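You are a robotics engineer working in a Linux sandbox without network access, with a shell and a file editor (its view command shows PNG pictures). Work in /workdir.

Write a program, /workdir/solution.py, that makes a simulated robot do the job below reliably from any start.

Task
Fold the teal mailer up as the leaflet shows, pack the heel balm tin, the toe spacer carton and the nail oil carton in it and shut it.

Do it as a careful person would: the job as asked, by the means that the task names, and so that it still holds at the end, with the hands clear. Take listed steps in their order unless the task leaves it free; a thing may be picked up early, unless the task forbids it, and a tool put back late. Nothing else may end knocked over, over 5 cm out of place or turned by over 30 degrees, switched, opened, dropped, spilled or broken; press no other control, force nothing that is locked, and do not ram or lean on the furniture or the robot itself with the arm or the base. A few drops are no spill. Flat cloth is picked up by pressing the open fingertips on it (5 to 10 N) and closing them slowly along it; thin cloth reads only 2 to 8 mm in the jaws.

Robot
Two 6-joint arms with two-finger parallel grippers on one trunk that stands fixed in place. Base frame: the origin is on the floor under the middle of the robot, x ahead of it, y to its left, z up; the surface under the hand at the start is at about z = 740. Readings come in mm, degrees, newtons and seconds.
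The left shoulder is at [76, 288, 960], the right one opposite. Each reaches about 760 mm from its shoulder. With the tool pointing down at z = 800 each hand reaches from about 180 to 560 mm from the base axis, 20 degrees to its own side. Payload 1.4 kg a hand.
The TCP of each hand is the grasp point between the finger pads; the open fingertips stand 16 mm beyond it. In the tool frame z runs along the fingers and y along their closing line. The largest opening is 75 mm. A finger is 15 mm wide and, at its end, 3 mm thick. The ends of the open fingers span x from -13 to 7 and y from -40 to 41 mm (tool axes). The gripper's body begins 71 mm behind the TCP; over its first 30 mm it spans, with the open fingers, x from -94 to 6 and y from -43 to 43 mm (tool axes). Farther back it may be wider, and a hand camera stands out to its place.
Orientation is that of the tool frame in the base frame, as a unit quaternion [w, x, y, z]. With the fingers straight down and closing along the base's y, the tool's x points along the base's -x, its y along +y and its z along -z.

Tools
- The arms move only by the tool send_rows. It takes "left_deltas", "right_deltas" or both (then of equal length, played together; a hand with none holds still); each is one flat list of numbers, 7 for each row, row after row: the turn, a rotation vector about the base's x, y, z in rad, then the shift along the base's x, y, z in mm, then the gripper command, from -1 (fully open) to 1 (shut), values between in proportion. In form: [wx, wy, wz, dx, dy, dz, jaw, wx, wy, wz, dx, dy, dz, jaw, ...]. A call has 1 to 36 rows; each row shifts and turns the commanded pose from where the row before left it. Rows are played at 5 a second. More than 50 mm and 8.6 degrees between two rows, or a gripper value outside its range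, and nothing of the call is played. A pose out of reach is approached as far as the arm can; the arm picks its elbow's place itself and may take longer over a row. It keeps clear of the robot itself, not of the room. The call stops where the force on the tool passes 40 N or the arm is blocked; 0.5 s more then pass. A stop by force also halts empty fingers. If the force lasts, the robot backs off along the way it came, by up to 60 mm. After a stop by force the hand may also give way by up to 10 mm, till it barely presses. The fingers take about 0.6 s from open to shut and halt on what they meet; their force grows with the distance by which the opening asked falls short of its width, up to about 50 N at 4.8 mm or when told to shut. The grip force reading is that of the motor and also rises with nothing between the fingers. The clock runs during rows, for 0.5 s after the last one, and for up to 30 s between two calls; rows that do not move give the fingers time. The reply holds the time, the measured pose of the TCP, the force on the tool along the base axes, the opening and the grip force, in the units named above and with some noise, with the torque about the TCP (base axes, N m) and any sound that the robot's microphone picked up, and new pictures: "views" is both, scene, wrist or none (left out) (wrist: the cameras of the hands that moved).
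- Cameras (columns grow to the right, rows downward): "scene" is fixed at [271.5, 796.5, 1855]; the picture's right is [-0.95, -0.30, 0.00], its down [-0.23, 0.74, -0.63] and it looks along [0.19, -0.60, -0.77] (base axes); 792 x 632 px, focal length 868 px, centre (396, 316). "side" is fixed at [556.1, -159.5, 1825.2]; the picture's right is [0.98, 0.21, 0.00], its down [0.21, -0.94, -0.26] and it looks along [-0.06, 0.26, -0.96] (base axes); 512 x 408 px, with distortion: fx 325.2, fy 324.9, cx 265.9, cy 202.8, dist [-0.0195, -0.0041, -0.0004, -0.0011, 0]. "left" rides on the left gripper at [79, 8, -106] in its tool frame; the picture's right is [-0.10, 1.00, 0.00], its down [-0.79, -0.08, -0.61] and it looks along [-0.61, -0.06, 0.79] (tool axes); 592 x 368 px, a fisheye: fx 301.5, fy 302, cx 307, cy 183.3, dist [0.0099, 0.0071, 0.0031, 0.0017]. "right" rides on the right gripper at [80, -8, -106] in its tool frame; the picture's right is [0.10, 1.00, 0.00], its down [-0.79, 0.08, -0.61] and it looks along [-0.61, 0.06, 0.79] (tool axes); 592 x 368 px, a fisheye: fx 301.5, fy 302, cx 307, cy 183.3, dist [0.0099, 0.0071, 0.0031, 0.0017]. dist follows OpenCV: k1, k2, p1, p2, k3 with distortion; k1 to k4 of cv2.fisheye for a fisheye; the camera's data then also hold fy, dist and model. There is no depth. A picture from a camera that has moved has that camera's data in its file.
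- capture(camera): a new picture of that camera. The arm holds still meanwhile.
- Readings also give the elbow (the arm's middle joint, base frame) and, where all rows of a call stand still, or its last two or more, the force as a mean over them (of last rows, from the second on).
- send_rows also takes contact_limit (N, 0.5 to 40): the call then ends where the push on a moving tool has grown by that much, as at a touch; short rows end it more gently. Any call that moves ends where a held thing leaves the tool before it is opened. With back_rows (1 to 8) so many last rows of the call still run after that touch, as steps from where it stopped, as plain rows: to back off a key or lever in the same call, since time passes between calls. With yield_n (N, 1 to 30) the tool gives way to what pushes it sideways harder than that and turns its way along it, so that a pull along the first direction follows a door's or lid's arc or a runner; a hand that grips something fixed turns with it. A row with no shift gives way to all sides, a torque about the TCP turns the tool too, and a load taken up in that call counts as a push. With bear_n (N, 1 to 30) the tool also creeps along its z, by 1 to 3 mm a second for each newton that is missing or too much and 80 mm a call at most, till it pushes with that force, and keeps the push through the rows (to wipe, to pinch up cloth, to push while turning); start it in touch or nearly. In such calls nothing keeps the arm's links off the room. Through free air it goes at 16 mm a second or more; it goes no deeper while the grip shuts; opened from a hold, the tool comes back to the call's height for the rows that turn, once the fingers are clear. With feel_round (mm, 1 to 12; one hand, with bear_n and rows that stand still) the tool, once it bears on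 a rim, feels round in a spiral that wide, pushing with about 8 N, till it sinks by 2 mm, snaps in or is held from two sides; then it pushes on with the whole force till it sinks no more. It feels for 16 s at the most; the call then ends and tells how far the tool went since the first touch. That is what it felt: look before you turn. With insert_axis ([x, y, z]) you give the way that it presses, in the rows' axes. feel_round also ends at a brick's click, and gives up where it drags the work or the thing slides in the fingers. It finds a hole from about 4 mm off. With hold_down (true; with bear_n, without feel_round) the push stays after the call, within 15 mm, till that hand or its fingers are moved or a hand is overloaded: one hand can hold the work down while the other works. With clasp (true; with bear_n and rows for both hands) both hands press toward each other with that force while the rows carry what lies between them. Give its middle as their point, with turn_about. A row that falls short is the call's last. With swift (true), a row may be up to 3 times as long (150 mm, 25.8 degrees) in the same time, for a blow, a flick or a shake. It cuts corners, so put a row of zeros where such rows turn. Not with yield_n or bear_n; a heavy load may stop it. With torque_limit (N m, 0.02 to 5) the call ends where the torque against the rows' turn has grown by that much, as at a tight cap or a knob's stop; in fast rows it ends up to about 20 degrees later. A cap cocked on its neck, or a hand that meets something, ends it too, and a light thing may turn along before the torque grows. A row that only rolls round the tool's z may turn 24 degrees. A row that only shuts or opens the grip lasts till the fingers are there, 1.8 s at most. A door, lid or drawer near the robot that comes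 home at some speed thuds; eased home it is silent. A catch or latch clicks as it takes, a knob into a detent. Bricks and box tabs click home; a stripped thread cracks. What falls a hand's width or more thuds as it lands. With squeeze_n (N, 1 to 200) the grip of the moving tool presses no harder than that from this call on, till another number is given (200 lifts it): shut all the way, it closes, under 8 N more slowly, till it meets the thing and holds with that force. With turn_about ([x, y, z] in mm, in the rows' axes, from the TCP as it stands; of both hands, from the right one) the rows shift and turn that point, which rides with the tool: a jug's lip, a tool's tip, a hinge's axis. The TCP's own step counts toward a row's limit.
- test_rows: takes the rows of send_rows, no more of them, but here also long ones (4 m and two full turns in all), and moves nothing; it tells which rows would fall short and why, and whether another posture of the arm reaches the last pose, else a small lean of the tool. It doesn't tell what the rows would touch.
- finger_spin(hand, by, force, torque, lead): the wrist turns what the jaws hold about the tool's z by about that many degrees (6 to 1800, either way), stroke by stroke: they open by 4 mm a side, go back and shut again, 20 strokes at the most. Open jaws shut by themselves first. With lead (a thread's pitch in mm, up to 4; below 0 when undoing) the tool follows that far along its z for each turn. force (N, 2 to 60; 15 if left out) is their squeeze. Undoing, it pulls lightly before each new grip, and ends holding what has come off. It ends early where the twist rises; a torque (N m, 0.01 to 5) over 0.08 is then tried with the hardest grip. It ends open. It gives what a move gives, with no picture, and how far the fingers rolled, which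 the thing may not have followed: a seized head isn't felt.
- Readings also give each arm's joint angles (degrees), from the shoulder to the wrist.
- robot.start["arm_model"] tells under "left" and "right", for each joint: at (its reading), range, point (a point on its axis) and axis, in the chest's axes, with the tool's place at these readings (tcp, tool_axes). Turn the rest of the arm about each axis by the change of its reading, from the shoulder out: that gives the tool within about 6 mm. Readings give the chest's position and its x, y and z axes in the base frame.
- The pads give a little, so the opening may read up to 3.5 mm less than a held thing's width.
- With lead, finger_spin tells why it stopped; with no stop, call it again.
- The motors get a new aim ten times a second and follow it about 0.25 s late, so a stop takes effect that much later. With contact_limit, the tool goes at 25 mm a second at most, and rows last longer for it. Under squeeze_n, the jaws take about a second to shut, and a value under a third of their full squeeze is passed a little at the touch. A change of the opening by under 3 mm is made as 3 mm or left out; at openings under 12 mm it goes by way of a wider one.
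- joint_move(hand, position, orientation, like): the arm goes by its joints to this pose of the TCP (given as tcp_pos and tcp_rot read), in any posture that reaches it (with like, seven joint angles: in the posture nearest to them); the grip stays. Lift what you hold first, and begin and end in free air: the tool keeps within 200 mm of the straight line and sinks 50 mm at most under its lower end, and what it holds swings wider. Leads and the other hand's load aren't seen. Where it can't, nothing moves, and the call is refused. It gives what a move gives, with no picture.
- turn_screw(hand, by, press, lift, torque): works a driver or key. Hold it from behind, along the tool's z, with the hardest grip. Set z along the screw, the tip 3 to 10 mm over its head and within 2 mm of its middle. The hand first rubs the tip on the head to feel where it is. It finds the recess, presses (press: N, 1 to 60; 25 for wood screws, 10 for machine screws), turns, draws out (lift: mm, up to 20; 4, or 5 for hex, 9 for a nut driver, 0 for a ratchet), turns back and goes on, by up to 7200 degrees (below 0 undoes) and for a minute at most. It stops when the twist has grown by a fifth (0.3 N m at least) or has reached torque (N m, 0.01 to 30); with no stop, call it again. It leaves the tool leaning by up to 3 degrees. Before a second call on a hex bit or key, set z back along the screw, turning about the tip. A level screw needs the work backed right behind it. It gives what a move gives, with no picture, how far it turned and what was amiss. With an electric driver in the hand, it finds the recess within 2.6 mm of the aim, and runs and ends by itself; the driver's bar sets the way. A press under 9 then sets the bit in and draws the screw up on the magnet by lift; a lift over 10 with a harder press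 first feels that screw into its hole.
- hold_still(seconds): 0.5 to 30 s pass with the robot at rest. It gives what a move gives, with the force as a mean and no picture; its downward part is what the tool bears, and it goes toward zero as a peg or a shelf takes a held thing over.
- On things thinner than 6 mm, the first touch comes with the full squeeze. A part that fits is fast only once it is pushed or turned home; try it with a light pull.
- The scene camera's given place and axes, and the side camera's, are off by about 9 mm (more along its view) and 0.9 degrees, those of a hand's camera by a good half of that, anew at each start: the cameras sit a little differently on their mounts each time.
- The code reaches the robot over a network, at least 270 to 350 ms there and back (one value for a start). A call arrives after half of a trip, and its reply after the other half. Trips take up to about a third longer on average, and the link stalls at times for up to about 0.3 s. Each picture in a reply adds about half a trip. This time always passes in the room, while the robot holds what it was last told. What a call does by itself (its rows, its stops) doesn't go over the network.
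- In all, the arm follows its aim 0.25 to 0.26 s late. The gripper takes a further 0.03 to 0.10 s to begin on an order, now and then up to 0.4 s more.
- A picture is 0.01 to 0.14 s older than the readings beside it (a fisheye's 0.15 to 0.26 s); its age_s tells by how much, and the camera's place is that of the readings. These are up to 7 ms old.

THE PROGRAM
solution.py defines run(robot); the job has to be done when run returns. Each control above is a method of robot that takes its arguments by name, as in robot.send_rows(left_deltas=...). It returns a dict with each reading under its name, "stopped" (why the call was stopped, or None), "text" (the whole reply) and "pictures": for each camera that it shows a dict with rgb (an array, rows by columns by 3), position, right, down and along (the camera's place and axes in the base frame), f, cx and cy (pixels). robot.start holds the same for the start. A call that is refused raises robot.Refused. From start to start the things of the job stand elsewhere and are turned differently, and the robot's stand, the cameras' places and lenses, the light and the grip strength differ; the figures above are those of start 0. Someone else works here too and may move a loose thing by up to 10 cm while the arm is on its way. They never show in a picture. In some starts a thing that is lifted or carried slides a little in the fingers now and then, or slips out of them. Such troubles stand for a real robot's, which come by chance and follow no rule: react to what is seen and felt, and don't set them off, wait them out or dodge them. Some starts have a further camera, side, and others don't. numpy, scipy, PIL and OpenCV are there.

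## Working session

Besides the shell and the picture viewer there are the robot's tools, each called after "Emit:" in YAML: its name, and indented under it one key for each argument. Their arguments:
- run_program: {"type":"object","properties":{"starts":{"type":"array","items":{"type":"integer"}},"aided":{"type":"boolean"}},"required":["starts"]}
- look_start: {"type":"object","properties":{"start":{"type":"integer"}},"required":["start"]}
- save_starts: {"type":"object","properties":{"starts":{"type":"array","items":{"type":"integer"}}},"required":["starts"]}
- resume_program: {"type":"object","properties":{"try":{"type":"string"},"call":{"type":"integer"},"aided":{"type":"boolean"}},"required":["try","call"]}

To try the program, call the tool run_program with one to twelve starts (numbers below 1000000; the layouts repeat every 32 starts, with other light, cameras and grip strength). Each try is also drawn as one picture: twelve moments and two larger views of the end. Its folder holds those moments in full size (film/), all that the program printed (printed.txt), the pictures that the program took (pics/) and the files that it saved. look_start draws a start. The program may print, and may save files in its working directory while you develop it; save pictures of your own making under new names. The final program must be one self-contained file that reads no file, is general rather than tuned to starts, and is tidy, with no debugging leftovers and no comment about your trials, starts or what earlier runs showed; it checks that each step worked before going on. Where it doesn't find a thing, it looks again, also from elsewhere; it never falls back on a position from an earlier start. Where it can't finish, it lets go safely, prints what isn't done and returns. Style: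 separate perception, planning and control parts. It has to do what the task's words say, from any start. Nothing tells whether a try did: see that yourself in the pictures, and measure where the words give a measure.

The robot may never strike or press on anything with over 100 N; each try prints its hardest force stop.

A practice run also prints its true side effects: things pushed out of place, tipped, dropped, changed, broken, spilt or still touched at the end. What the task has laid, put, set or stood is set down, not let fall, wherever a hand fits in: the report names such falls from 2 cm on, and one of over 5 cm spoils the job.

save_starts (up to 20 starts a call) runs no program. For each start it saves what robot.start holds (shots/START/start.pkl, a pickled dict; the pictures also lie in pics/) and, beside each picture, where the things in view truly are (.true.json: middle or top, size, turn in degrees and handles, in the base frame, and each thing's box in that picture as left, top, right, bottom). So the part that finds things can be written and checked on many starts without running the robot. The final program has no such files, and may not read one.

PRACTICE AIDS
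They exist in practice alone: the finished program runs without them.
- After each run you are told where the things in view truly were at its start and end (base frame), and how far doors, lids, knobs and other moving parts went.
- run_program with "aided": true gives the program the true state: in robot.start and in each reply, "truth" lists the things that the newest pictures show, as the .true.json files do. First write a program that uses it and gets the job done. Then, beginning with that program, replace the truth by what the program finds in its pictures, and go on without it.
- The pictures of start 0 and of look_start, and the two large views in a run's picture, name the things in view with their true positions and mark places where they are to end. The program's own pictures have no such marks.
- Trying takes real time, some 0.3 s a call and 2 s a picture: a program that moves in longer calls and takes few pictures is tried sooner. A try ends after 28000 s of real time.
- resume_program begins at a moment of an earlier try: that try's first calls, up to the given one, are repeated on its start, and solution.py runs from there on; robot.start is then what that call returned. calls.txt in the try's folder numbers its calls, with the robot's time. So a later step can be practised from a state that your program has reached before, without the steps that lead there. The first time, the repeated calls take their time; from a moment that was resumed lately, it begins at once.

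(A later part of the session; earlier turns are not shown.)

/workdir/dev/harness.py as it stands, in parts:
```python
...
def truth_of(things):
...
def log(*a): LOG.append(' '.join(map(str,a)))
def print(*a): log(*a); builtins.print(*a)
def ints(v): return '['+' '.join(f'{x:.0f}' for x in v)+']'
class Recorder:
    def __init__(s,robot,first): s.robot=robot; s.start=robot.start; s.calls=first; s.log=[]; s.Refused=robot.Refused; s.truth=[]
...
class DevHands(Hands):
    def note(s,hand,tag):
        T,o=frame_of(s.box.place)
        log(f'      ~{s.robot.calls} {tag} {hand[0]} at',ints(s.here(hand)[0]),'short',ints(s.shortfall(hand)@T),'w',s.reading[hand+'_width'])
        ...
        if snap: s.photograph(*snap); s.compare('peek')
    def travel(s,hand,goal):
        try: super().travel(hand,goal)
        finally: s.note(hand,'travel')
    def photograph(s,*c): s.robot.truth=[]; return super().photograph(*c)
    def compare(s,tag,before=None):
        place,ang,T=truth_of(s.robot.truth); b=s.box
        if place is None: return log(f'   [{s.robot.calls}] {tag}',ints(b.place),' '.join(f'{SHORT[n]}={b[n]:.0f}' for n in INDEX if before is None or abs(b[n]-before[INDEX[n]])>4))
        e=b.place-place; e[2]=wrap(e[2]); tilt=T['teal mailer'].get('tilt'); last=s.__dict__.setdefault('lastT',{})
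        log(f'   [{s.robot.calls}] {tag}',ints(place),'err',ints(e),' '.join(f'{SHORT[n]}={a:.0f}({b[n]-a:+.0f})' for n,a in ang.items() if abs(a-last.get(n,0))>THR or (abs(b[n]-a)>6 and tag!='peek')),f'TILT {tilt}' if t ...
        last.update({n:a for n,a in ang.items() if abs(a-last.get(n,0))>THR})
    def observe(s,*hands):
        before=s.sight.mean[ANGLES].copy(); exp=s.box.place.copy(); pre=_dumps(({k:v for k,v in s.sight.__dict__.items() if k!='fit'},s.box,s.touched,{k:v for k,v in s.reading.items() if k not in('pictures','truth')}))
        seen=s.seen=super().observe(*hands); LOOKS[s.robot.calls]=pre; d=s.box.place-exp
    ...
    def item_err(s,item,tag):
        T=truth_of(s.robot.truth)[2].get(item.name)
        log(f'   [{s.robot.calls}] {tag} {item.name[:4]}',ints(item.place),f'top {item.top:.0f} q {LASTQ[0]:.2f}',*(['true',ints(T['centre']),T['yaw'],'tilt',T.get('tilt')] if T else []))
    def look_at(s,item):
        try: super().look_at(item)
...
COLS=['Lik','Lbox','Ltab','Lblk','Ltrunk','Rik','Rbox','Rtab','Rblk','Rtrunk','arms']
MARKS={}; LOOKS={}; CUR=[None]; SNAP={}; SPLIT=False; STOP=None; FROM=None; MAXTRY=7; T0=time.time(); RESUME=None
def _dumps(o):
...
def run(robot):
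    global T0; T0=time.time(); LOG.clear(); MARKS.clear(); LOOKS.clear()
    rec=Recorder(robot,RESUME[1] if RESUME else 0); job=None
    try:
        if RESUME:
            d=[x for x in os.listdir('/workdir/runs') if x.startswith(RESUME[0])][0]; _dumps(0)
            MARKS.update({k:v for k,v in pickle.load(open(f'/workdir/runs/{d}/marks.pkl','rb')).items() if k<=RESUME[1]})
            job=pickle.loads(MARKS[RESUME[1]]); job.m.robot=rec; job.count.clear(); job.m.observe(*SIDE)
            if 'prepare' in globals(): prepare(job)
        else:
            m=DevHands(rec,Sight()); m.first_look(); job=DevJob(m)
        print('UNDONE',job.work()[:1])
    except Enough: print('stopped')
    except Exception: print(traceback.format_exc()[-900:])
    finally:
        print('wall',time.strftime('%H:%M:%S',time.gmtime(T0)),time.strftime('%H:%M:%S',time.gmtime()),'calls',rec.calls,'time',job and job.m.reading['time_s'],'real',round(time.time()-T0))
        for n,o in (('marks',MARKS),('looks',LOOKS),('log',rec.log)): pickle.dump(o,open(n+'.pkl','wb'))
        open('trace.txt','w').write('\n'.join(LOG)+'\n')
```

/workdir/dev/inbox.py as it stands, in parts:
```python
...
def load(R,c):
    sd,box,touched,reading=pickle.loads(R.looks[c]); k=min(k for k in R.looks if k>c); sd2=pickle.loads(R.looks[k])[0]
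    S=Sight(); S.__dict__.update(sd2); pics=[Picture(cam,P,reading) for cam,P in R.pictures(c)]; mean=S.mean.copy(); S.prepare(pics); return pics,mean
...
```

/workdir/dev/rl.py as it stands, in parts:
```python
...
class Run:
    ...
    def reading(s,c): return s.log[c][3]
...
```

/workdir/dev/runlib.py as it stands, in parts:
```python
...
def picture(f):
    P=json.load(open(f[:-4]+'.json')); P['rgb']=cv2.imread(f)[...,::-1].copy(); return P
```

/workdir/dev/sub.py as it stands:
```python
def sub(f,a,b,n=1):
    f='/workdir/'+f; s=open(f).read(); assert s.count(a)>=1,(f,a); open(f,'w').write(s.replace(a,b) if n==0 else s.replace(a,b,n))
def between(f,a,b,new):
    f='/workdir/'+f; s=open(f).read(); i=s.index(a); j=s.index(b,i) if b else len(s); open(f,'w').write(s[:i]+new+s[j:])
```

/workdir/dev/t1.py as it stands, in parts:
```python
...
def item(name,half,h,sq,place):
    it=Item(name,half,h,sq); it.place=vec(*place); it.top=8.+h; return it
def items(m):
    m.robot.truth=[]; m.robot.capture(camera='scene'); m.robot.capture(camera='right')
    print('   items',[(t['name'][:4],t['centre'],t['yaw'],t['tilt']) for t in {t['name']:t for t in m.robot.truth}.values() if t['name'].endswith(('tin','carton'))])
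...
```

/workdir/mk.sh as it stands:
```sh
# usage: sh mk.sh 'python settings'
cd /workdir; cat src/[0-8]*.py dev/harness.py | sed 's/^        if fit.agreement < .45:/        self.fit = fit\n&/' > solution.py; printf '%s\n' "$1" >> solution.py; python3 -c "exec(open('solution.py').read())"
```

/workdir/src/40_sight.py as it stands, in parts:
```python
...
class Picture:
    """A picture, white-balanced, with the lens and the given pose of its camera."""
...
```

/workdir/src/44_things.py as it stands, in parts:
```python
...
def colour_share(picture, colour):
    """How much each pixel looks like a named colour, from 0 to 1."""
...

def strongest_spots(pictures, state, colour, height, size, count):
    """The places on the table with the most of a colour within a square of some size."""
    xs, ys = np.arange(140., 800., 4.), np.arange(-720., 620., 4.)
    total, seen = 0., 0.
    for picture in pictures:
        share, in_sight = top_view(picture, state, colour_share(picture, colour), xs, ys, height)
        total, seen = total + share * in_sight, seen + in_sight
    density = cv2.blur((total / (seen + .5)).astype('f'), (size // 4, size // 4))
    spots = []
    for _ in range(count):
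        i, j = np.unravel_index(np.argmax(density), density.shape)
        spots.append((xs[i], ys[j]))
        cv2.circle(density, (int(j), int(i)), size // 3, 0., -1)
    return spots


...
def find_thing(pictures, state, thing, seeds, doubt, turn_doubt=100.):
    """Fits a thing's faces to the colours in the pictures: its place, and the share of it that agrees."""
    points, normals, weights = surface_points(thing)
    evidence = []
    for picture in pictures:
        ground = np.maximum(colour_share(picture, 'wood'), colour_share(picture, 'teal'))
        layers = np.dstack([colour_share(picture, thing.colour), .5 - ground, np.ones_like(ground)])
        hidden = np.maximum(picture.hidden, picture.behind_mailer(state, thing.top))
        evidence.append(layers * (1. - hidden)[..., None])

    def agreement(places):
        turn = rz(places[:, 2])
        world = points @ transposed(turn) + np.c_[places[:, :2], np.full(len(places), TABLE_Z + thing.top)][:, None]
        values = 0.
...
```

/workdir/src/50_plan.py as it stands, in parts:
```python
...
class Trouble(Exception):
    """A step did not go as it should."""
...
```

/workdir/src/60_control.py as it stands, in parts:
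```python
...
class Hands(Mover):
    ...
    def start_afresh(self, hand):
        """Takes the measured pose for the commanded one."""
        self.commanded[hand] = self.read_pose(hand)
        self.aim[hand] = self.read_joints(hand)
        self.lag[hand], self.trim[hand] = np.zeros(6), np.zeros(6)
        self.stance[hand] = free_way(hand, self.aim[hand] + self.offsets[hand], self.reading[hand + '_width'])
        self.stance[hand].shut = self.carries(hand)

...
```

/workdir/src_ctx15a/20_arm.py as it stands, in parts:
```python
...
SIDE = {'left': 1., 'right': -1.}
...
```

View /workdir/v/a.png

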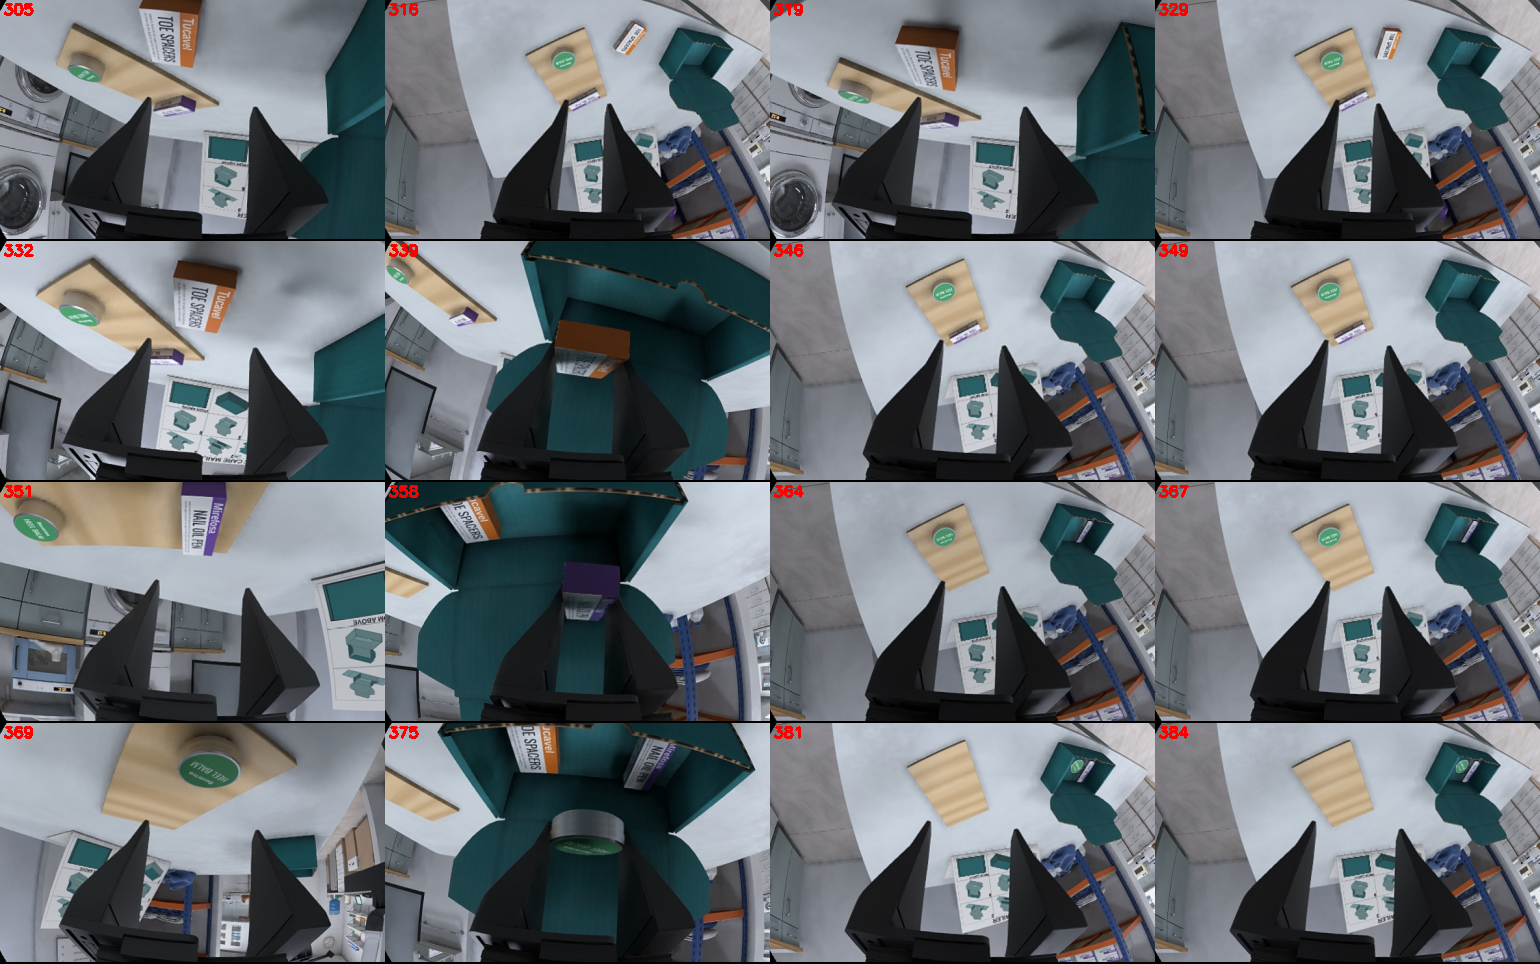

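```bash
cd /workdir && cat dev/inbox2.py dev/L.py; grep -H "spot\|look_at" runs/06[6-9]_*/trace.txt | grep "top 1[78] " | cut -c1-150 | head -40
```

```text
__name__='x'; exec(open('/workdir/dev/inbox.py').read())
out=pickle.load(open('/tmp/inbox.pkl','rb')); tiles=[]; res={'toe ':[],'nail':[]}
for d,c,n,t,state,pics in out:
    it=ITEMS[n]; it.top=it.height+CARD; pl=state[PLACE]
    for p in pics: p.rgb=p.rgb.astype('f')
    seeds=[(*s,0.) for s in strongest_spots(pics,state,it.colour,it.top,32,3)]
    place,q=find_thing(pics,state,it,seeds,12.); rel=(place-pl)@rz(pl[2])
    res[n].append(f'{d[2]}:{d[9:]} {t[0]:.0f}{rel[0]-t[0]:+.0f}/{rel[1]-t[1]:+.0f} q{q*100:.0f}')
    if d+n.strip() in sys.argv:
        for p in pics:
            im=np.clip(p.rgb*1.6,0,255).astype('u1')[...,::-1]; K=5
            def poly(P): return p.project(state,np.array([vec(P[0],P[1],TABLE_Z+it.top)+rz(P[2])@vec(a*it.half[0],b*it.half[1],0) for a,b in((1,1),(1,-1),(-1,-1),(-1,1))]))
            A=poly(place); B=poly(pl+rz(pl[2])@t); o=np.round(B.mean(0)).astype(int)-36
            im=cv2.warpAffine(im,np.array([[K,0,-K*o[0]],[0,K,-K*o[1]]],float),(360,360))
            for Q,col in((A,(0,0,255)),(B,(0,255,0))):
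                for x in Q: cv2.circle(im,tuple(map(int,(x-o)*K)),3,col,-1)
            tiles.append(im)
for k in res: print(k,' | '.join(res[k]))
if tiles: cv2.imwrite('/workdir/v/a.png',np.vstack([np.hstack(tiles[i:i+3]) for i in range(0,len(tiles),3)]))
import numpy as np, cv2, pickle, json
from scipy.spatial.transform import Rotation as Rot
np.set_printoptions(precision=1, suppress=True, linewidth=200)
def q2R(q): return Rot.from_quat([q[1],q[2],q[3],q[0]]).as_matrix()
def R2q(R):
    q=Rot.from_matrix(R).as_quat(); return [q[3],q[0],q[1],q[2]]
def rv(v): return Rot.from_rotvec(v).as_matrix()
def logR(R): return Rot.from_matrix(R).as_rotvec()
def Rx(d): return rv([np.radians(d),0,0])
def Ry(d): return rv([0,np.radians(d),0])
def Rz(d): return rv([0,0,np.radians(d)])
DOWN=np.diag([-1.,1,-1])
class Bot:
    def __init__(s,robot):
        s.r=robot; s.last=robot.start; s.n=0; s.log=[]
        s.cmd={h:s.meas(h) for h in ('left','right')}
        s.jaw={h:1-2*s.last[h+'_width']/75 for h in ('left','right')}
    def meas(s,h): return np.array(s.last[h+'_tcp_pos'],float), q2R(s.last[h+'_tcp_rot'])
    def show(s,tag=''):
        L=s.last
        print(tag,'t',L['time_s'],'stop',L['stopped'])
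        for h in ('left','right'):
            if h+'_tcp_pos' not in L: continue
            p,R=s.meas(h)
            print('   ',h,p,'err',p-s.cmd[h][0],np.degrees(logR(R@s.cmd[h][1].T)),'F',L[h+'_force'],'w',L[h+'_width'],'q',L[h+'_joint angles'])
    def go(s,left=None,right=None,step=30,ang=7,still=0,views='none',**kw):
        T={h:t for h,t in (('left',left),('right',right)) if t is not None}
        n=1
        for h,t in T.items():
            n=max(n,int(np.ceil(np.linalg.norm(np.array(t[0])-s.cmd[h][0])/step)),int(np.ceil(np.degrees(np.linalg.norm(logR(t[1]@s.cmd[h][1].T)))/ang)))
        a={}
        for h,t in T.items():
            if len(t)>2: s.jaw[h]=t[2]
            row=list(logR(t[1]@s.cmd[h][1].T)/n)+list((np.array(t[0])-s.cmd[h][0])/n)+[float(np.clip(s.jaw[h],-1,1))]
            a[h+'_deltas']=[float(x) for x in row*n+([0]*6+[row[6]])*still]
            s.cmd[h]=(np.array(t[0],float),t[1])
        s.last=s.r.send_rows(views=views,**a,**kw)
        s.log.append(s.last)
        return s.last
    def cap(s,c):
        r=s.r.capture(camera=c); s.log.append(r); return r
    def save(s):
        pickle.dump([s.r.start]+s.log,open('log.pkl','wb'))
SIDE={'left':1.,'right':-1.}
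QLO=np.array([-148,-88,2,-88,2,-118.]); QHI=np.array([173,118,175,88,178,118.])
L1,L2,L3,BEND,TOOL=264.0,252.3,73.9,13.76,np.array([44.,0,166.3])
def fk_all(h,q):
    """q: six joint angles (deg). Returns shoulder, elbow, wrist, wrist centre, tcp, R."""
    s=SIDE[h]; A=Rz(-s*q[0]); sh=np.array([60,300*s,960.])+A@[20,0,0]
    el=sh+A@Ry(q[1])@[0,0,L1]; wr=el+A@Ry(q[1]+q[2]-BEND)@[0,0,L2]
    P=A@Ry(q[1]+q[2]+q[3]); W=wr+P@[0,0,L3]
    R=P@Rx(s*(90-q[4]))@Rz(-s*q[5])
    return sh,el,wr,W,W+R@TOOL,R
def ik(h,p,R):
    s=SIDE[h]; W=np.asarray(p,float)-R@TOOL; d=W-[60,300*s,960.]
    a=np.degrees(np.arctan2(d[1],d[0])); M=Rz(-a)@R
    pit=np.degrees(np.arctan2(M[0,2],M[2,2]))
    if pit<-30: pit+=360
    yaw=np.degrees(np.arcsin(np.clip(-M[1,2],-1,1)))
    N=Rx(-yaw)@Ry(-pit)@M; roll=np.degrees(np.arctan2(N[1,0],N[0,0]))
    r=np.hypot(d[0],d[1])-20-L3*np.sin(np.radians(pit)); z=d[2]-L3*np.cos(np.radians(pit))
    D=np.hypot(r,z); c=(D*D-L1*L1-L2*L2)/(2*L1*L2)
    e=np.degrees(np.arccos(np.clip(c,-1,1)))
    q2=np.degrees(np.arctan2(r,z)-np.arctan2(L2*np.sin(np.radians(e)),L1+L2*np.cos(np.radians(e))))
    q=np.array([-s*a,q2,e+BEND,pit-q2-e-BEND,90-s*yaw,-s*roll])
    m=min((q-QLO).min(),(QHI-q).min(),(L1+L2-D)*0.5)
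    return q,m
def q6(r,h):
    q=r[h+'_joint angles']; return np.array(q[:2]+q[3:])
def jac(h,q,pt=np.zeros(3)):
    f=fk_all(h,q); p=f[4]+f[5]@pt; J=[]
    for e in np.eye(6):
        g=fk_all(h,q+e*.01); J.append(np.r_[(g[4]+g[5]@pt-p)/1000,logR(g[5]@f[5].T)]/np.radians(.01))
    return np.array(J).T
class Cam:
    def __init__(s,P):
        s.rgb=P['rgb']; s.pos=np.array(P['position'],float)
        U,_,V=np.linalg.svd(np.c_[P['right'],P['down'],P['along']]); s.R=U@V
        s.f=np.array([P['f'],P.get('fy',P['f'])]); s.c=np.array([P['cx'],P['cy']]); s.model=P.get('model'); s.k=np.array(P.get('dist',np.zeros(5)))
    def pix(s,X):
        if s.model=='fisheye':
            r=np.hypot(X[...,0],X[...,1])+1e-9; t=np.arctan2(r,X[...,2]); t2=t*t; k=s.k
            n=X[...,:2]*(t*(1+t2*(k[0]+t2*(k[1]+t2*(k[2]+t2*k[3]))))/r)[...,None]
        else:
            n=X[...,:2]/X[...,2:]
            if s.model:
                k=s.k; x,y=n[...,0],n[...,1]; r2=x*x+y*y; g=1+r2*(k[0]+r2*(k[1]+r2*k[4]))
                n=np.stack([x*g+2*k[2]*x*y+k[3]*(r2+2*x*x),y*g+k[2]*(r2+2*y*y)+2*k[3]*x*y],-1)
        return n*s.f+s.c-0.5
    def proj(s,X): return s.pix((np.asarray(X,float)-s.pos)@s.R)
    def rect(s,o,ex,ey,xr,yr,k):
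        a,b=np.meshgrid(np.arange(xr[0],xr[1],1/k),np.arange(yr[0],yr[1],1/k))
        uv=s.proj(np.array(o)+a[...,None]*np.array(ex)+b[...,None]*np.array(ey)).astype(np.float32)
        return cv2.remap(s.rgb,uv[...,0],uv[...,1],cv2.INTER_CUBIC)
def grid(im,xr,yr,k,st=10,lab=20):
    im=im.copy();ov=im.copy()
    for x in range(int(np.ceil(xr[0]/st))*st,xr[1],st):
        X=int((x-xr[0])*k); cv2.line(ov,(X,0),(X,im.shape[0]),(255,255,0),1)
        if x%lab==0: cv2.putText(im,str(x),(X+1,12),0,0.38,(255,0,0),1);cv2.putText(ov,str(x),(X+1,12),0,0.38,(255,0,0),1)
    for y in range(int(np.ceil(yr[0]/st))*st,yr[1],st):
        Y=int((y-yr[0])*k); cv2.line(ov,(0,Y),(im.shape[1],Y),(255,255,0),1)
        if y%lab==0: cv2.putText(im,str(y),(1,Y-1),0,0.38,(255,0,0),1);cv2.putText(ov,str(y),(1,Y-1),0,0.38,(255,0,0),1)
    return cv2.addWeighted(im,0.75,ov,0.25,0)
def wr(n,im): cv2.imwrite(n,im[...,::-1])
T=2.8
def mirror(poly): return [(u,-v) for u,v in poly[::-1]]
def build():
    P={}
    def add(n,par,pt,ax,poly): P[n]=dict(name=n,parent=par,pt=np.array([*pt,0.]),ax=np.array([*ax,0.]),poly=np.array([(u,v,0.) for u,v in poly]))
    add('base',None,(0,0),(0,1),[(-61.5,-103),(61.5,-103),(61.5,103),(-61.5,103)])
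    notch=[(-124.7+10*np.sin(a),10*np.cos(a)) for a in np.linspace(0,np.pi,7)]
    add('front','base',(-61.5,0),(0,1),[(-124.7,-99.8),(-61.5,-99.8),(-61.5,99.8),(-124.7,99.8)]+notch)
    add('back','base',(61.5,0),(0,-1),[(61.5,-99.8),(124.7,-99.8),(124.7,99.8),(61.5,99.8)])
    add('lid','back',(124.7,0),(0,-1),[(124.7,-91.8),(244,-91.8),(244,91.8),(124.7,91.8)])
    arc=[(283+18*np.cos(a),69.5+18*np.sin(a)) for a in np.linspace(0,np.pi/2,4)]
    add('tuck','lid',(244,0),(0,-1),[(244,-87.5)]+mirror(arc)+arc+[(244,87.5)])
    ear=[(64.5,99.8),(122.7,99.8),(120.5,134),(106.5,158),(68,158),(64.5,154)]
    for s,sd in ((1,'L'),(-1,'R')):
        m=(lambda p:p) if s>0 else mirror
        add('fe'+sd,'front',(0,s*99.8),(s,0),m([(-u,v) for u,v in ear[::-1]]))
        add('be'+sd,'back',(0,s*99.8),(s,0),m(ear))
        add('out'+sd,'base',(0,s*103),(s,0),m([(-62.5,103),(62.5,103),(62.5,166.4),(-62.5,166.4)]))
        add('top'+sd,'out'+sd,(0,s*166.4),(s,0),m([(-58.5,166.4),(58.5,166.4),(58.5,173.1),(-58.5,173.1)]))
        add('in'+sd,'top'+sd,(0,s*173.1),(s,0),m([(-58.5,173.1),(58.5,173.1),(55.5,234.7),(-55.5,234.7)]))
        add('wing'+sd,'lid',(0,s*91.8),(s,0),m([(128,91.8),(236,91.8),(218,146.5),(178,146.5),(158,134),(140,119),(130,104)]))
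    return P
PAN=build()
def inside(poly,pts):
    x,y=pts[...,0],pts[...,1]; r=np.zeros(x.shape,bool)
    for a,b in zip(poly,np.roll(poly,-1,0)):
        if a[1]!=b[1]: r^=((a[1]>y)!=(b[1]>y))&(x<a[0]+(y-a[1])*(b[0]-a[0])/(b[1]-a[1]))
    return r
def flat_outline(step=6):
    pts=[];nrm=[];tag=[]
    for n,p in PAN.items():
        for k,(a,b) in enumerate(zip(p['poly'],np.roll(p['poly'],-1,0))):
            d=b-a;l=np.linalg.norm(d);m=max(1,int(l/step));nn=np.array([d[1],-d[0],0])/l
            for t in (np.arange(m)+.5)/m:
                x=a+t*d
                if not any(inside(q['poly'],np.array([x+nn*1,x+nn*7])).any() for q in PAN.values()): pts.append(x);nrm.append(nn);tag.append((n,k))
    return np.array(pts),np.array(nrm),tag
OUT,OUTN,OUTT=flat_outline()
def teal(rgb):
    f=cv2.GaussianBlur(rgb.astype(np.float32),(0,0),0.7)
    return (np.minimum(f[...,1],f[...,2]*1.1)-f[...,0])/(f[...,1]+10)
def samp(im,uv): return cv2.remap(im,uv[...,0].astype(np.float32),uv[...,1].astype(np.float32),cv2.INTER_LINEAR,borderValue=np.nan)
def fit_flat(c,R,p,ranges=(25,15,8,4,3,3)):
    """R,p: mailer frame in camera's world. refine by 6 dof"""
    red=c.rgb[...,0].astype(np.float32); te=teal(c.rgb)
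    for w in ranges:
        cp=(c.pos-p)@R
        X=OUT.copy(); X[:,2]=np.where(((cp-OUT)*OUTN).sum(1)>0,-T/2,T/2)
        W=X@R.T+p; uv=c.proj(W); tg=c.proj(W+np.cross([0,0,1],OUTN)@R.T)-uv; n=np.c_[tg[:,1],-tg[:,0]]; n/=np.linalg.norm(n,axis=1)[:,None]
        n*=np.sign(((c.proj(W+OUTN@R.T)-uv)*n).sum(1))[:,None]
        s=np.arange(-w-4,w+4.1,.5); g=uv[:,None]+s[None,:,None]*n[:,None]
        r=samp(red,g); t=samp(te,g)
        ok=(t[:,:-16]>.25)&(t[:,16:]<.12)&(r[:,16:]>r[:,:-16]+40)
        sc=np.nan_to_num((r[:,10:-6]-r[:,6:-10])*ok)*np.exp(-.5*(s[8:-8]/w)**2)
        j=sc.argmax(1); good=sc.max(1)>12; I=np.arange(len(j))
        seg=np.nan_to_num(r[I[:,None],j[:,None]+8+np.arange(-5,6)]); d=np.maximum(np.diff(seg,axis=1),0)**2
        off=s[j+8]+.5*(d*np.arange(-4.5,5)).sum(1)/(d.sum(1)+1e-6)
        tgt=uv+off[:,None]*n
        for it in range(3):
            def res(x): return ((c.proj(X[good]@(rv(x[:3]/100)@R).T+p+x[3:])-tgt[good])*n[good]).sum(1)
            r0=res(np.zeros(6)); J=np.array([res(e*.01)-r0 for e in np.eye(6)]).T/.01
            wt=1/(1+(r0/max(.6,w/5))**2)
            x=-np.linalg.solve(J.T@(J*wt[:,None])+1e-2*np.eye(6),J.T@(wt*r0)); R=rv(x[:3]/100)@R; p=p+x[3:]
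    mm=r0/np.abs(((c.proj(X[good]@R.T+p+OUTN[good]@R.T)-c.proj(X[good]@R.T+p))*n[good]).sum(1))
    return R,p,good,r0,mm
def hand_balls(width):
    """spheres (tool frame) that cover the hand: x,y,z,r"""
    B=[]
    for s in (1,-1):
        for x,z,t in ((0,11,4),(0,0,7),(-12,-2,7),(-2,-14,11),(-18,-14,11),(-32,-20,13),(-5,-32,18),(-25,-34,18),(-46,-34,18),(-8,-52,24),(-34,-52,24),(-60,-50,24),(-80,-54,24)):
            B.append((x,s*(width/2+t/2),z,max(t/2+2,6)))
    for x in (-12,-44,-76):
        for y in (-26,0,26): B.append((x,y,-82,21))
    for z in (-115,-140,-166,-185): B.append((-44,0,z,34))
    for x,z,r in ((5,-135,9),(25,-130,8),(45,-124,8),(63,-118,8),(83,-111,16)): B.append((x,0,z,r))
    return np.array(B,float)
def arm_balls(h,q,width):
    sh,el,wr,Wc,p,R=fk_all(h,q); B=hand_balls(width)
    B=np.c_[B[:,:3]@R.T+p,B[:,3]]
    L=[np.r_[a+(b-a)*t,r] for a,b,n,r in ((Wc,wr,3,36),(wr,el,7,34),(el,sh,6,40)) for t in np.arange(1,n+1)/n]
    return np.r_[B,L]
def gap(A,B): return (np.linalg.norm(A[:,None,:3]-B[None,:,:3],axis=2)-A[:,None,3]-B[None,:,3]).min()
def poses(ang):
    """panel -> (R,p) in the mailer frame (z=0: table)"""
    P={'base':(np.eye(3),np.array([0,0,T/2]))}
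    for n,d in PAN.items():
        if d['parent']:
            R,p=P[d['parent']]; Q=rv(d['ax']*np.radians(ang.get(n,0.))); P[n]=(R@Q,p+R@(d['pt']-Q@d['pt']))
    return P
def box_pts(x,y,z): return [(a,b,c) for a in x for b in y for c in z]
def hand_parts(w):
    parts=[]
    lv=((16,-6,3),(0,-20,7),(-20,-48,14),(-30,-62,18),(-45,-94,24),(-62,-94,24))
    for s in (1,-1):
        for (z0,x0,t0),(z1,x1,t1) in zip(lv,lv[1:]):
            parts.append(box_pts((x0,7),(s*w/2,s*(w/2+t0)),(z0,))+box_pts((x1,7),(s*w/2,s*(w/2+t1)),(z1,)))
    parts.append(box_pts((-94,6),(-43,43),(-62,-85)))
    parts.append([(-44+33*np.cos(a),33*np.sin(a),z) for a in np.arange(8)*np.pi/4 for z in (-85,-200)])
    parts.append(box_pts((-15,),(-6,6),(-128,-140))+box_pts((75,),(-6,6),(-108,-120)))
    parts.append(box_pts((70,95),(-18,18),(-98,-124)))
    return [np.array(p,float) for p in parts]
def hand_cloud(w):
    o=[]
    for i,P in enumerate(hand_parts(w)):
        for a in range(len(P)):
            for b in range(a):
                n=max(2,int(np.linalg.norm(P[a]-P[b])/7)); o.append(P[a]+(P[b]-P[a])*np.linspace(0,1,n)[:,None])
    o=np.vstack(o); return np.unique((o/2).round()*2,axis=0)
def poly_dist(poly,X):
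    a=poly[:,:2]; d=np.roll(a,-1,0)-a; r=X[:,None,:2]-a
    t=np.clip((r*d).sum(2)/(d*d).sum(1),0,1); e=np.linalg.norm(r-t[...,None]*d,axis=2).min(1)
    return np.hypot(np.where(inside(poly,X),0,e),X[:,2])-T/2
def clearance(X,ang):
    return {n:poly_dist(PAN[n]['poly'],(X-p)@R).min() for n,(R,p) in poses(ang).items()}
def draw(ang,hands,az,el,size=(330,300),k=.75,ctr=(0,0,70),label=''):
    """hands: list of (tcp,R,width) in the mailer frame; looks toward azimuth az from elevation el"""
    f=Rz(az)@Ry(el)@[1,0,0]; r=Rz(az)@[0,-1,0]; d=np.cross(f,r); im=np.full((size[1],size[0],3),255,np.uint8)
    pr=lambda X:np.round((np.c_[(X-ctr)@r,(X-ctr)@d]*k+np.array(size)/2)*8).astype(np.int32)
    it=[]
    for n,(R,p) in poses(ang).items():
        X=PAN[n]['poly']@R.T+p; it.append(((X@f).mean()+(1000 if X[:,2].max()<3 else 0),pr(X),(90,200,190)))
    for (p,R,w),col in zip(hands,((230,90,90),(110,110,240))):
        for P in hand_parts(w):
            X=P@R.T+p; it.append(((X@f).mean(),cv2.convexHull(pr(X))[:,0],col))
    for _,poly,col in sorted(it,key=lambda t:-t[0]):
        ov=im.copy(); cv2.fillPoly(ov,[poly],col,cv2.LINE_AA,3); im=cv2.addWeighted(im,.4,ov,.6,0); cv2.polylines(im,[poly],True,(40,40,40),1,cv2.LINE_AA,3)
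    cv2.putText(im,label,(2,12),0,.42,(0,0,0),1); return im
OFF={'left':np.array([0.3,-1.1,1.9,-2.5,0.5,2.5]),'right':np.array([0.9,1.5,-2.,1.6,2.6,-3.7])}
QUIET=False
TIP=np.array([0,0,16.])
KJ=np.array([1.1,1.1,1.3,.3,.2,.18]); DB=np.array([.3,.65,.45,.3,.4,.4])
def frame(z,x):
    z=np.array(z,float);z/=np.linalg.norm(z);x=np.array(x,float);x-=z*(x@z);x/=np.linalg.norm(x);return np.c_[x,np.cross(z,x),z]
def lean(az,tilt,roll):
    """tool z leans by tilt toward azimuth az; tool x (camera side) toward azimuth roll when upright"""
    return rv(np.radians(tilt)*np.array([np.sin(np.radians(az)),-np.cos(np.radians(az)),0]))@Rz(roll+180)@DOWN
class W(dict):
    def __init__(s,p=None,R=None,**k): dict.__init__(s,{a:b for a,b in dict(p=p,R=R,**k).items() if b is not None})
class B2(Bot):
    """poses are of a tool point, in the mailer frame (z=0: table)"""
    KEYS=('cmd','jaw','tgt','MR','Mp','ff','F','pt')
    def __init__(s,robot,M=(356.8,34.1,13.8),state=None):
        Bot.__init__(s,robot); s.setM(*M); s.states={}; s.calls=0
        s.ff={h:np.zeros(6) for h in SIDE}; s.F={h:np.zeros(3) for h in SIDE}; s.pt={h:TIP for h in SIDE}
        s.tgt={h:s.true(h) for h in SIDE}
        if state:
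            for k,v in zip(s.KEYS,pickle.load(open(f'/workdir/runs/{state[0]}/states.pkl','rb'))[state[1]]): setattr(s,k,v)
            s.calls=state[1]
    def setM(s,x,y,a):
        MR,Mp=Rz(a),np.array([x,y,740.])
        if hasattr(s,'tgt'):
            for h in SIDE: s.tgt[h]=((s.Mp+s.MR@s.tgt[h][0]-Mp)@MR,MR.T@s.MR@s.tgt[h][1]); s.F[h]=MR.T@s.MR@s.F[h]
        s.MR,s.Mp=MR,Mp
    def use(s,h,pt):
        p,R=s.tgt[h]; s.tgt[h]=(p+R@(np.array(pt,float)-s.pt[h]),R); s.pt[h]=np.array(pt,float)
    def true(s,h):
        p,R=s.meas(h); f=fk_all(h,ik(h,p,R)[0]+OFF[h]); return (f[4]+f[5]@s.pt[h]-s.Mp)@s.MR, s.MR.T@f[5]
    def toq(s,h,p,R):
        R=s.MR@R; q,m=ik(h,s.Mp+s.MR@np.array(p,float)-R@s.pt[h],R)
        q=q-OFF[h]; m=min(m,(q-QLO).min(),(QHI-q).min())
        return q
    def note(s):
        s.calls+=1; s.log.append(s.last); s.states[s.calls]=pickle.loads(pickle.dumps([getattr(s,k) for k in s.KEYS])); pickle.dump(s.states,open('states.pkl','wb'))
    def row(s,h,q,F):
        qc=q+s.ff[h]+(jac(h,q,s.pt[h])[:3].T@(s.MR@F))/KJ
        f=fk_all(h,qc); c=(f[4],f[5]); r=[*logR(c[1]@s.cmd[h][1].T),*(c[0]-s.cmd[h][0]),s.jaw[h]]; s.cmd[h]=c; return r
    def path(s,h,pts,step=25,ang=5,still=0,views='none',tag='',fric=1,**kw):
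        rows=[]; pts=[pts] if isinstance(pts,dict) else pts
        for t in pts:
            p0,R0=s.tgt[h]; p1=np.array(t.get('p',p0),float); R1=t.get('R',R0); F0=s.F[h]; F1=np.array(t.get('F',F0),float)
            j0=s.jaw[h]; j1=t.get('j',j0)
            w=logR(R1@R0.T); n=max(t.get('n',1),int(np.ceil(np.linalg.norm(p1-p0)/t.get('step',step))),int(np.ceil(np.degrees(np.linalg.norm(w))/ang)),int(np.ceil(np.linalg.norm(F1-F0)/3)))
            q0=s.toq(h,p0,R0)
            for k in range(1,n+1):
                q=s.toq(h,p0+(p1-p0)*k/n,rv(w*k/n)@R0); s.jaw[h]=j0+(j1-j0)*k/n
                s.ff[h]=np.clip(s.ff[h]+3*(q-q0),-DB,DB)*fric; q0=q
                rows.append(s.row(h,q,F0+(F1-F0)*k/n))
            s.tgt[h]=(p1,R1); s.F[h]=F1
        rows+=[[0]*6+[s.jaw[h]]]*still
        return s.send(h,rows,views,tag,**kw)
    def send(s,h,rows,views='none',tag='',**kw):
        for i in range(0,len(rows),36):
            s.last=s.r.send_rows(**{h+'_deltas':[float(x) for r in rows[i:i+36] for x in r]},views=views if i+36>=len(rows) else 'none',**kw)
            extra=[l for l in s.last['text'].split('\n') if not l.startswith(('left_','right_','chest','time_s','left joints','right joints'))]
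            if s.last['stopped'] or any('reach' in l for l in extra):
                s.cmd[h]=s.meas(h); s.tgt[h]=s.true(h); s.F[h]=np.zeros(3); s.note(); s.say(h,tag,extra); s.save(); raise SystemExit
            s.note()
        s.say(h,tag,extra); return s.last
    def settle(s,h,tol=.8,n=3):
        for i in range(n):
            if np.linalg.norm(s.true(h)[0]-s.tgt[h][0])<tol: break
            q=s.toq(h,*s.tgt[h]); e=q-ik(h,*s.meas(h))[0]
            s.ff[h]=np.where(abs(e)<.06,s.ff[h]*.5,np.where(e*s.ff[h]>0.3*DB*abs(e),s.ff[h]+e*.8,np.sign(e)*DB))
            s.send(h,[s.row(h,q,s.F[h])],tag='settle')
    def say(s,h,tag='',extra=''):
        if QUIET: return
        p,R=s.true(h); L=s.last
        print(s.calls,tag,h[0],'at',p,'err',p-s.tgt[h][0],np.degrees(logR(R@s.tgt[h][1].T)),'F',np.array(L[h+'_force'])@s.MR,'w',L[h+'_width'],extra or '')
        if L.get('truth') and L.get('pictures'): s.tr(L)
    def tr(s,L):
        o=[]
        for t in L['truth']:
            if t['name']=='teal mailer': o.append(f"M {t['centre']} {t['yaw']+90} {t['tilt']}")
            if abs(t.get('now',0))>0.6: o.append(f"{t['name'][12:]}={t['now']:.0f}")
        print('      ',', '.join(o))
    def cap(s,c):
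        r=s.r.capture(camera=c); last=s.last; s.last=r; s.note(); s.last=last; s.tr(r); return r
    def wait(s,t,h='left'):
        s.last=s.r.hold_still(seconds=t); s.note(); s.say(h,'wait')
    def sync(s,c='scene'):
        for t in s.cap(c)['truth']:
            if t['name']=='teal mailer': s.setM(t['centre'][0],t['centre'][1],t['yaw']+90)
def pad(az,alpha,beta,cam):
    """pad faces azimuth az and up by alpha; camera on the left (cam=1) or right (-1) of that way; fingers lean by beta away from the camera"""
    return Rz(az)@Ry(-alpha)@Rx(-cam*beta)@Rz(180+90*cam)@DOWN
def padpt(w,cam,x=7.): return np.array([x,-cam*w/2,16.])
def jw(w): return 1-w/37.5
runs/069_start43/trace.txt:   [5] spot False nail [0 0 0] top 18 q 0.13 true [358 -400 757] -163.0 tilt 0
runs/069_start45/trace.txt:   [5] spot False nail [0 0 0] top 18 q 0.10 true [347 -367 757] -177.0 tilt 0
runs/069_start45/trace.txt:   [8] spot False nail [0 0 0] top 18 q 0.15 true [347 -367 757] -177.0 tilt 0
```

```bash
cd /workdir && for f in $(grep -l "pack the.*left the tool" runs/06[5-9]_*/trace.txt); do echo $f; grep -B4 -A8 "pack the.*left the tool" $f | grep -v "TEXT\|look lr" | cut -c1-130 | grep "~\|spot\|pack the" | head -9; done; cat dev/inbox.py | cut -c1-220
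```

```text
runs/068_start28/trace.txt
      ~252 travel r at [-6 -53 103] short [-1 -2 -1] w 42.0
      ~255 move r at [-2 -52 33] short [0 0 0] w 10.8
pack the toe spacer carton: the right arm was stopped: stopped in row 6 (right hand): the held thing left the tool; the commanded 
      ~256 move r at [-2 -52 33] short [-0 0 0] w 26.0
      ~257 move r at [-28 -42 95] short [1 1 3] w 26.0
      ~258 travel r at [-102 -447 271] short [1 1 -0] w 26.0
# pack the toe spacer carton @261 t=597 real=1387
   [261] spot True toe  [403 44 1] top 20 q 0.39 true [416 35 751] 15.0 tilt 0
runs/068_start33/trace.txt
      ~342 move r at [15 -346 10] short [4 4 2] w 48.6
      ~343 move r at [15 -346 70] short [0 2 0] w 48.6
      ~344 travel r at [-28 -101 147] short [0 0 0] w 25.6
pack the heel balm tin: the right arm was stopped: stopped in row 10 (right hand): the held thing left the tool; the commanded pos
      ~345 move r at [-28 -101 147] short [-0 0 0] w 37.4
      ~346 move r at [-53 -115 208] short [-0 0 1] w 37.4
      ~347 travel r at [-111 -441 271] short [2 -0 2] w 37.4
# pack the heel balm tin @350 t=792 real=1627
   [350] spot True heel [363 -105 -38] top 25 q 0.55 true [374 -103 757] 54.0 tilt 0
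runs/069_start39/trace.txt
      ~280 move r at [6 -300 10] short [3 1 2] w 74.6
      ~281 move r at [6 -300 10] short [6 -1 2] w 48.8
      ~282 move r at [12 -295 78] short [0 0 0] w 20.9
pack the heel balm tin: the right arm was stopped: stopped in row 6 (right hand): the held thing left the tool; the commanded pose
      ~283 move r at [12 -295 78] short [-0 1 0] w 33.0
      ~284 move r at [-4 -321 137] short [0 2 -0] w 33.0
      ~285 travel r at [-87 -435 271] short [0 1 -2] w 33.0
# pack the heel balm tin @288 t=631 real=1290
   [288] spot True heel [422 -226 0] top 25 q 0.54 true [425 -225 757] -151.0 tilt 0
"""replays the look after each put: error of in-box item estimates relative to the box"""
exec(open('/workdir/dev/rl.py').read())
ITEMS={'toe ':Item('toe spacer carton','orange',(38,21),17.,8.),'nail':Item('nail oil carton','purple',(42,15),18.,8.),'heel':Item('heel balm tin','green',(25,25),17.,10.)}
def cases(runs):
    for r in runs:
        for d in sorted(glob.glob(f'/workdir/runs/{r}_start*')):
            L=open(d+'/trace.txt').read().split('\n'); R=None; seen=set()
            for i,l in enumerate(L):
                m=re.match(r'\s+\[(\d+)\] spot \w+ (toe |nail) .* top 2[01] q .* true \[(\d+) (-?\d+) \d+\] (\S+)',l)
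                lk=re.match(r'\s+\[(\d+)\] look lr .*?\[(\d+) (-?\d+) (-?\d+)\] err',L[i-1])
                if m and lk and m.group(2) not in seen:
                    seen.add(m.group(2)); R=R or Run(d.split('/')[-1].replace('_start',':')); c=int(m.group(1))
                    box=vec(*map(float,lk.groups()[1:])); t=vec(*map(float,m.groups()[2:]))
                    yield R,c,m.group(2),(t-box)@rz(box[2])
def load(R,c):
    sd,box,touched,reading=pickle.loads(R.looks[c]); k=min(k for k in R.looks if k>c); sd2=pickle.loads(R.looks[k])[0]
    S=Sight(); S.__dict__.update(sd2); pics=[Picture(cam,P,reading) for cam,P in R.pictures(c)]; mean=S.mean.copy(); S.prepare(pics); return pics,mean
if __name__=='__main__':
    out=[]
    for R,c,n,t in cases(sys.argv[1:]):
        pics,state=load(R,c); out.append((R.d.split('/')[-1],c,n,t,state,pics))
    for o in out:
        for p in o[-1]:
            p.rgb=p.rgb.astype('f2')
            for k in list(p.__dict__):
                v=p.__dict__[k]
                if isinstance(v,np.ndarray) and v.size>1e5 and k not in('rgb','hidden','shades'): del p.__dict__[k]
    open('/tmp/inbox.pkl','wb').write(_dumps(out)); print(len(out))
```

```bash
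cd /workdir && python3 - <<'E'
exec(open('dev/sub.py').read())
f='src/44_things.py'
sub(f,"def strongest_spots(",'''def bare_table(picture):
    """The pixels that belong to a wide stretch of even grey."""
    light = cv2.GaussianBlur(np.log(picture.rgb.mean(2) + 10.), (0, 0), .6)
    even = cv2.morphologyEx(light, cv2.MORPH_GRADIENT, np.ones((3, 3))) < .055
    plain = (even & (colour_share(picture, 'white') > .3)).astype(np.uint8)
    _, labels, stats, _ = cv2.connectedComponentsWithStats(cv2.erode(plain, np.ones((5, 5))))
    wide = (labels > 0) & (stats[labels, cv2.CC_STAT_AREA] > 600)
    return cv2.dilate(wide.astype('f'), np.ones((9, 9)))


def strongest_spots(''')
sub(f,"ground = np.maximum(colour_share(picture, 'wood'), colour_share(picture, 'teal'))","ground = np.max([colour_share(picture, 'wood'), colour_share(picture, 'teal'), bare_table(picture)], 0)")
E
cat > dev/bare.py <<'E'
import glob,json,sys
exec(''.join(open(f).read() for f in sorted(glob.glob('/workdir/src/[0-8]*.py'))))
rd={h+k:v for h in SIDE for k,v in(('_tcp_pos',[324,74,954]),('_tcp_rot',[0,0,1,0]),('_width',75))}
T=[]
for a in sys.argv[1:]:
    f=glob.glob('/workdir/runs/'+a+'.png')[0]; P=json.load(open(f[:-4]+'.json')); im=cv2.imread(f); P['rgb']=im[...,::-1]
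    p=Picture('right',P,rd); b=bare_table(p)>0; im=im.copy(); im[b]=im[b]*np.array([1,.6,.6])
    T.append(cv2.resize(im,(480,330),interpolation=cv2.INTER_AREA))
cv2.imwrite('/workdir/v/a.png',np.vstack([np.hstack(T[i:i+3]) for i in range(0,len(T),3)]))
E
python3 dev/bare.py 070_start119/pics/{305,319,332,274}_right 070_start119/pics/27[5-7]_scene 070_start116/pics/000_right 070_start113/pics/000_right 070_start120/pics/000_right 070_start122/pics/000_scene
```

```text
(no output)
```

View /workdir/v/a.png

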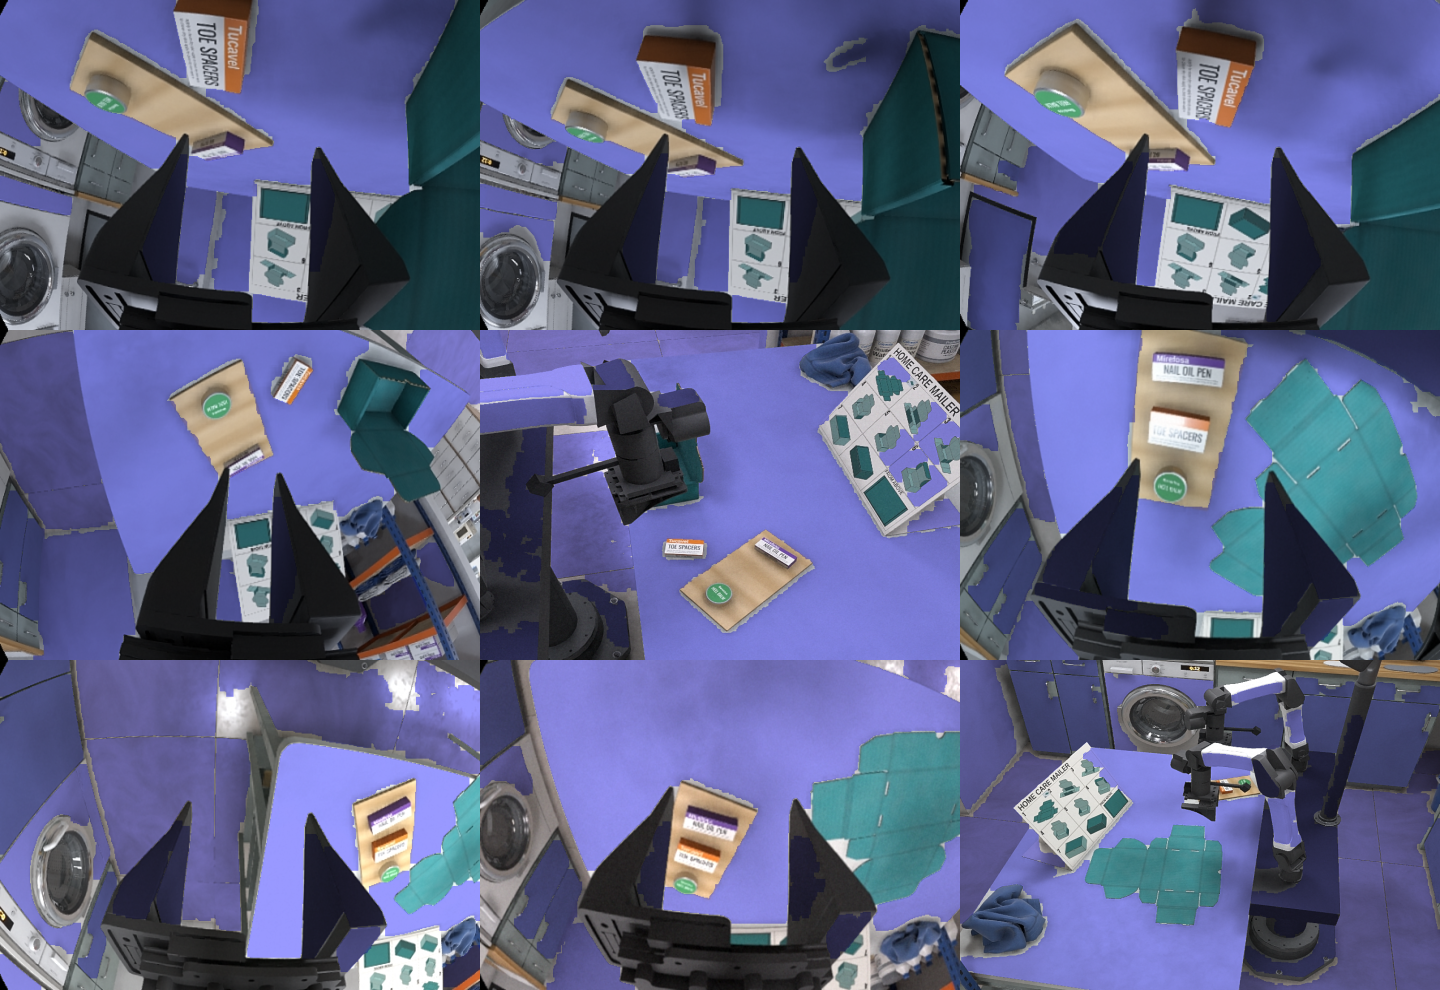

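```bash
cd /workdir && python3 - <<'E'
exec(open('dev/sub.py').read())
f='dev/harness.py'
sub(f,"""    def travel(s,hand,goal):
        try: super().travel(hand,goal)
        finally: s.note(hand,'travel')
""","""    def travel(s,hand,goal):
        s.travelling=True
        try: super().travel(hand,goal)
        finally: s.travelling=False; s.note(hand,'travel')
    def send(s,commands,**o):
        if DROP and s.load and s.__dict__.get('travelling') and 'right' in commands and DROPS[s.load.item.name]<DROP:
            DROPS[s.load.item.name]+=1; c=commands['right']; k=int((len(c)-3)*np.random.default_rng(s.robot.calls).uniform(.1,.9))
            log(f'   DROP {s.load.item.name} row {k}/{len(c)}')
            super().send({'right':c[:k]+[(p,R,1-2*min(s.load.width+22,75)/75) for p,R,_ in c[k:k+3]]})
            s.load=None; s.start_afresh('right'); raise Trouble('test drop')
        super().send(commands,**o)
""")
sub(f,"""        T=truth_of(s.robot.truth)[2].get(item.name)
""","""        T=truth_of(s.robot.truth)[2].get(item.name)
        FINDS.append((s.robot.calls,tag,item.name,item.place.copy(),item.top,s.sight.mean.copy(),{k:v for k,v in s.reading.items() if k not in('pictures','truth')},T))
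""")
sub(f,"MARKS={}; LOOKS={};","DROP=0; DROPS=collections.Counter(); FINDS=[]; MARKS={}; LOOKS={};")
sub(f,"(('marks',MARKS),","(('finds',FINDS),('marks',MARKS),")
sub(f,"def print(*a): log(*a); builtins.print(*a)","def print(*a):\n    log(*a)\n    if not (DROP and str(a[0]).startswith('pack the')): builtins.print(*a)")
E
sh mk.sh "MAXTRY=12; DROP=2; STOP='bend the left'"
```

```text
(no output)
```

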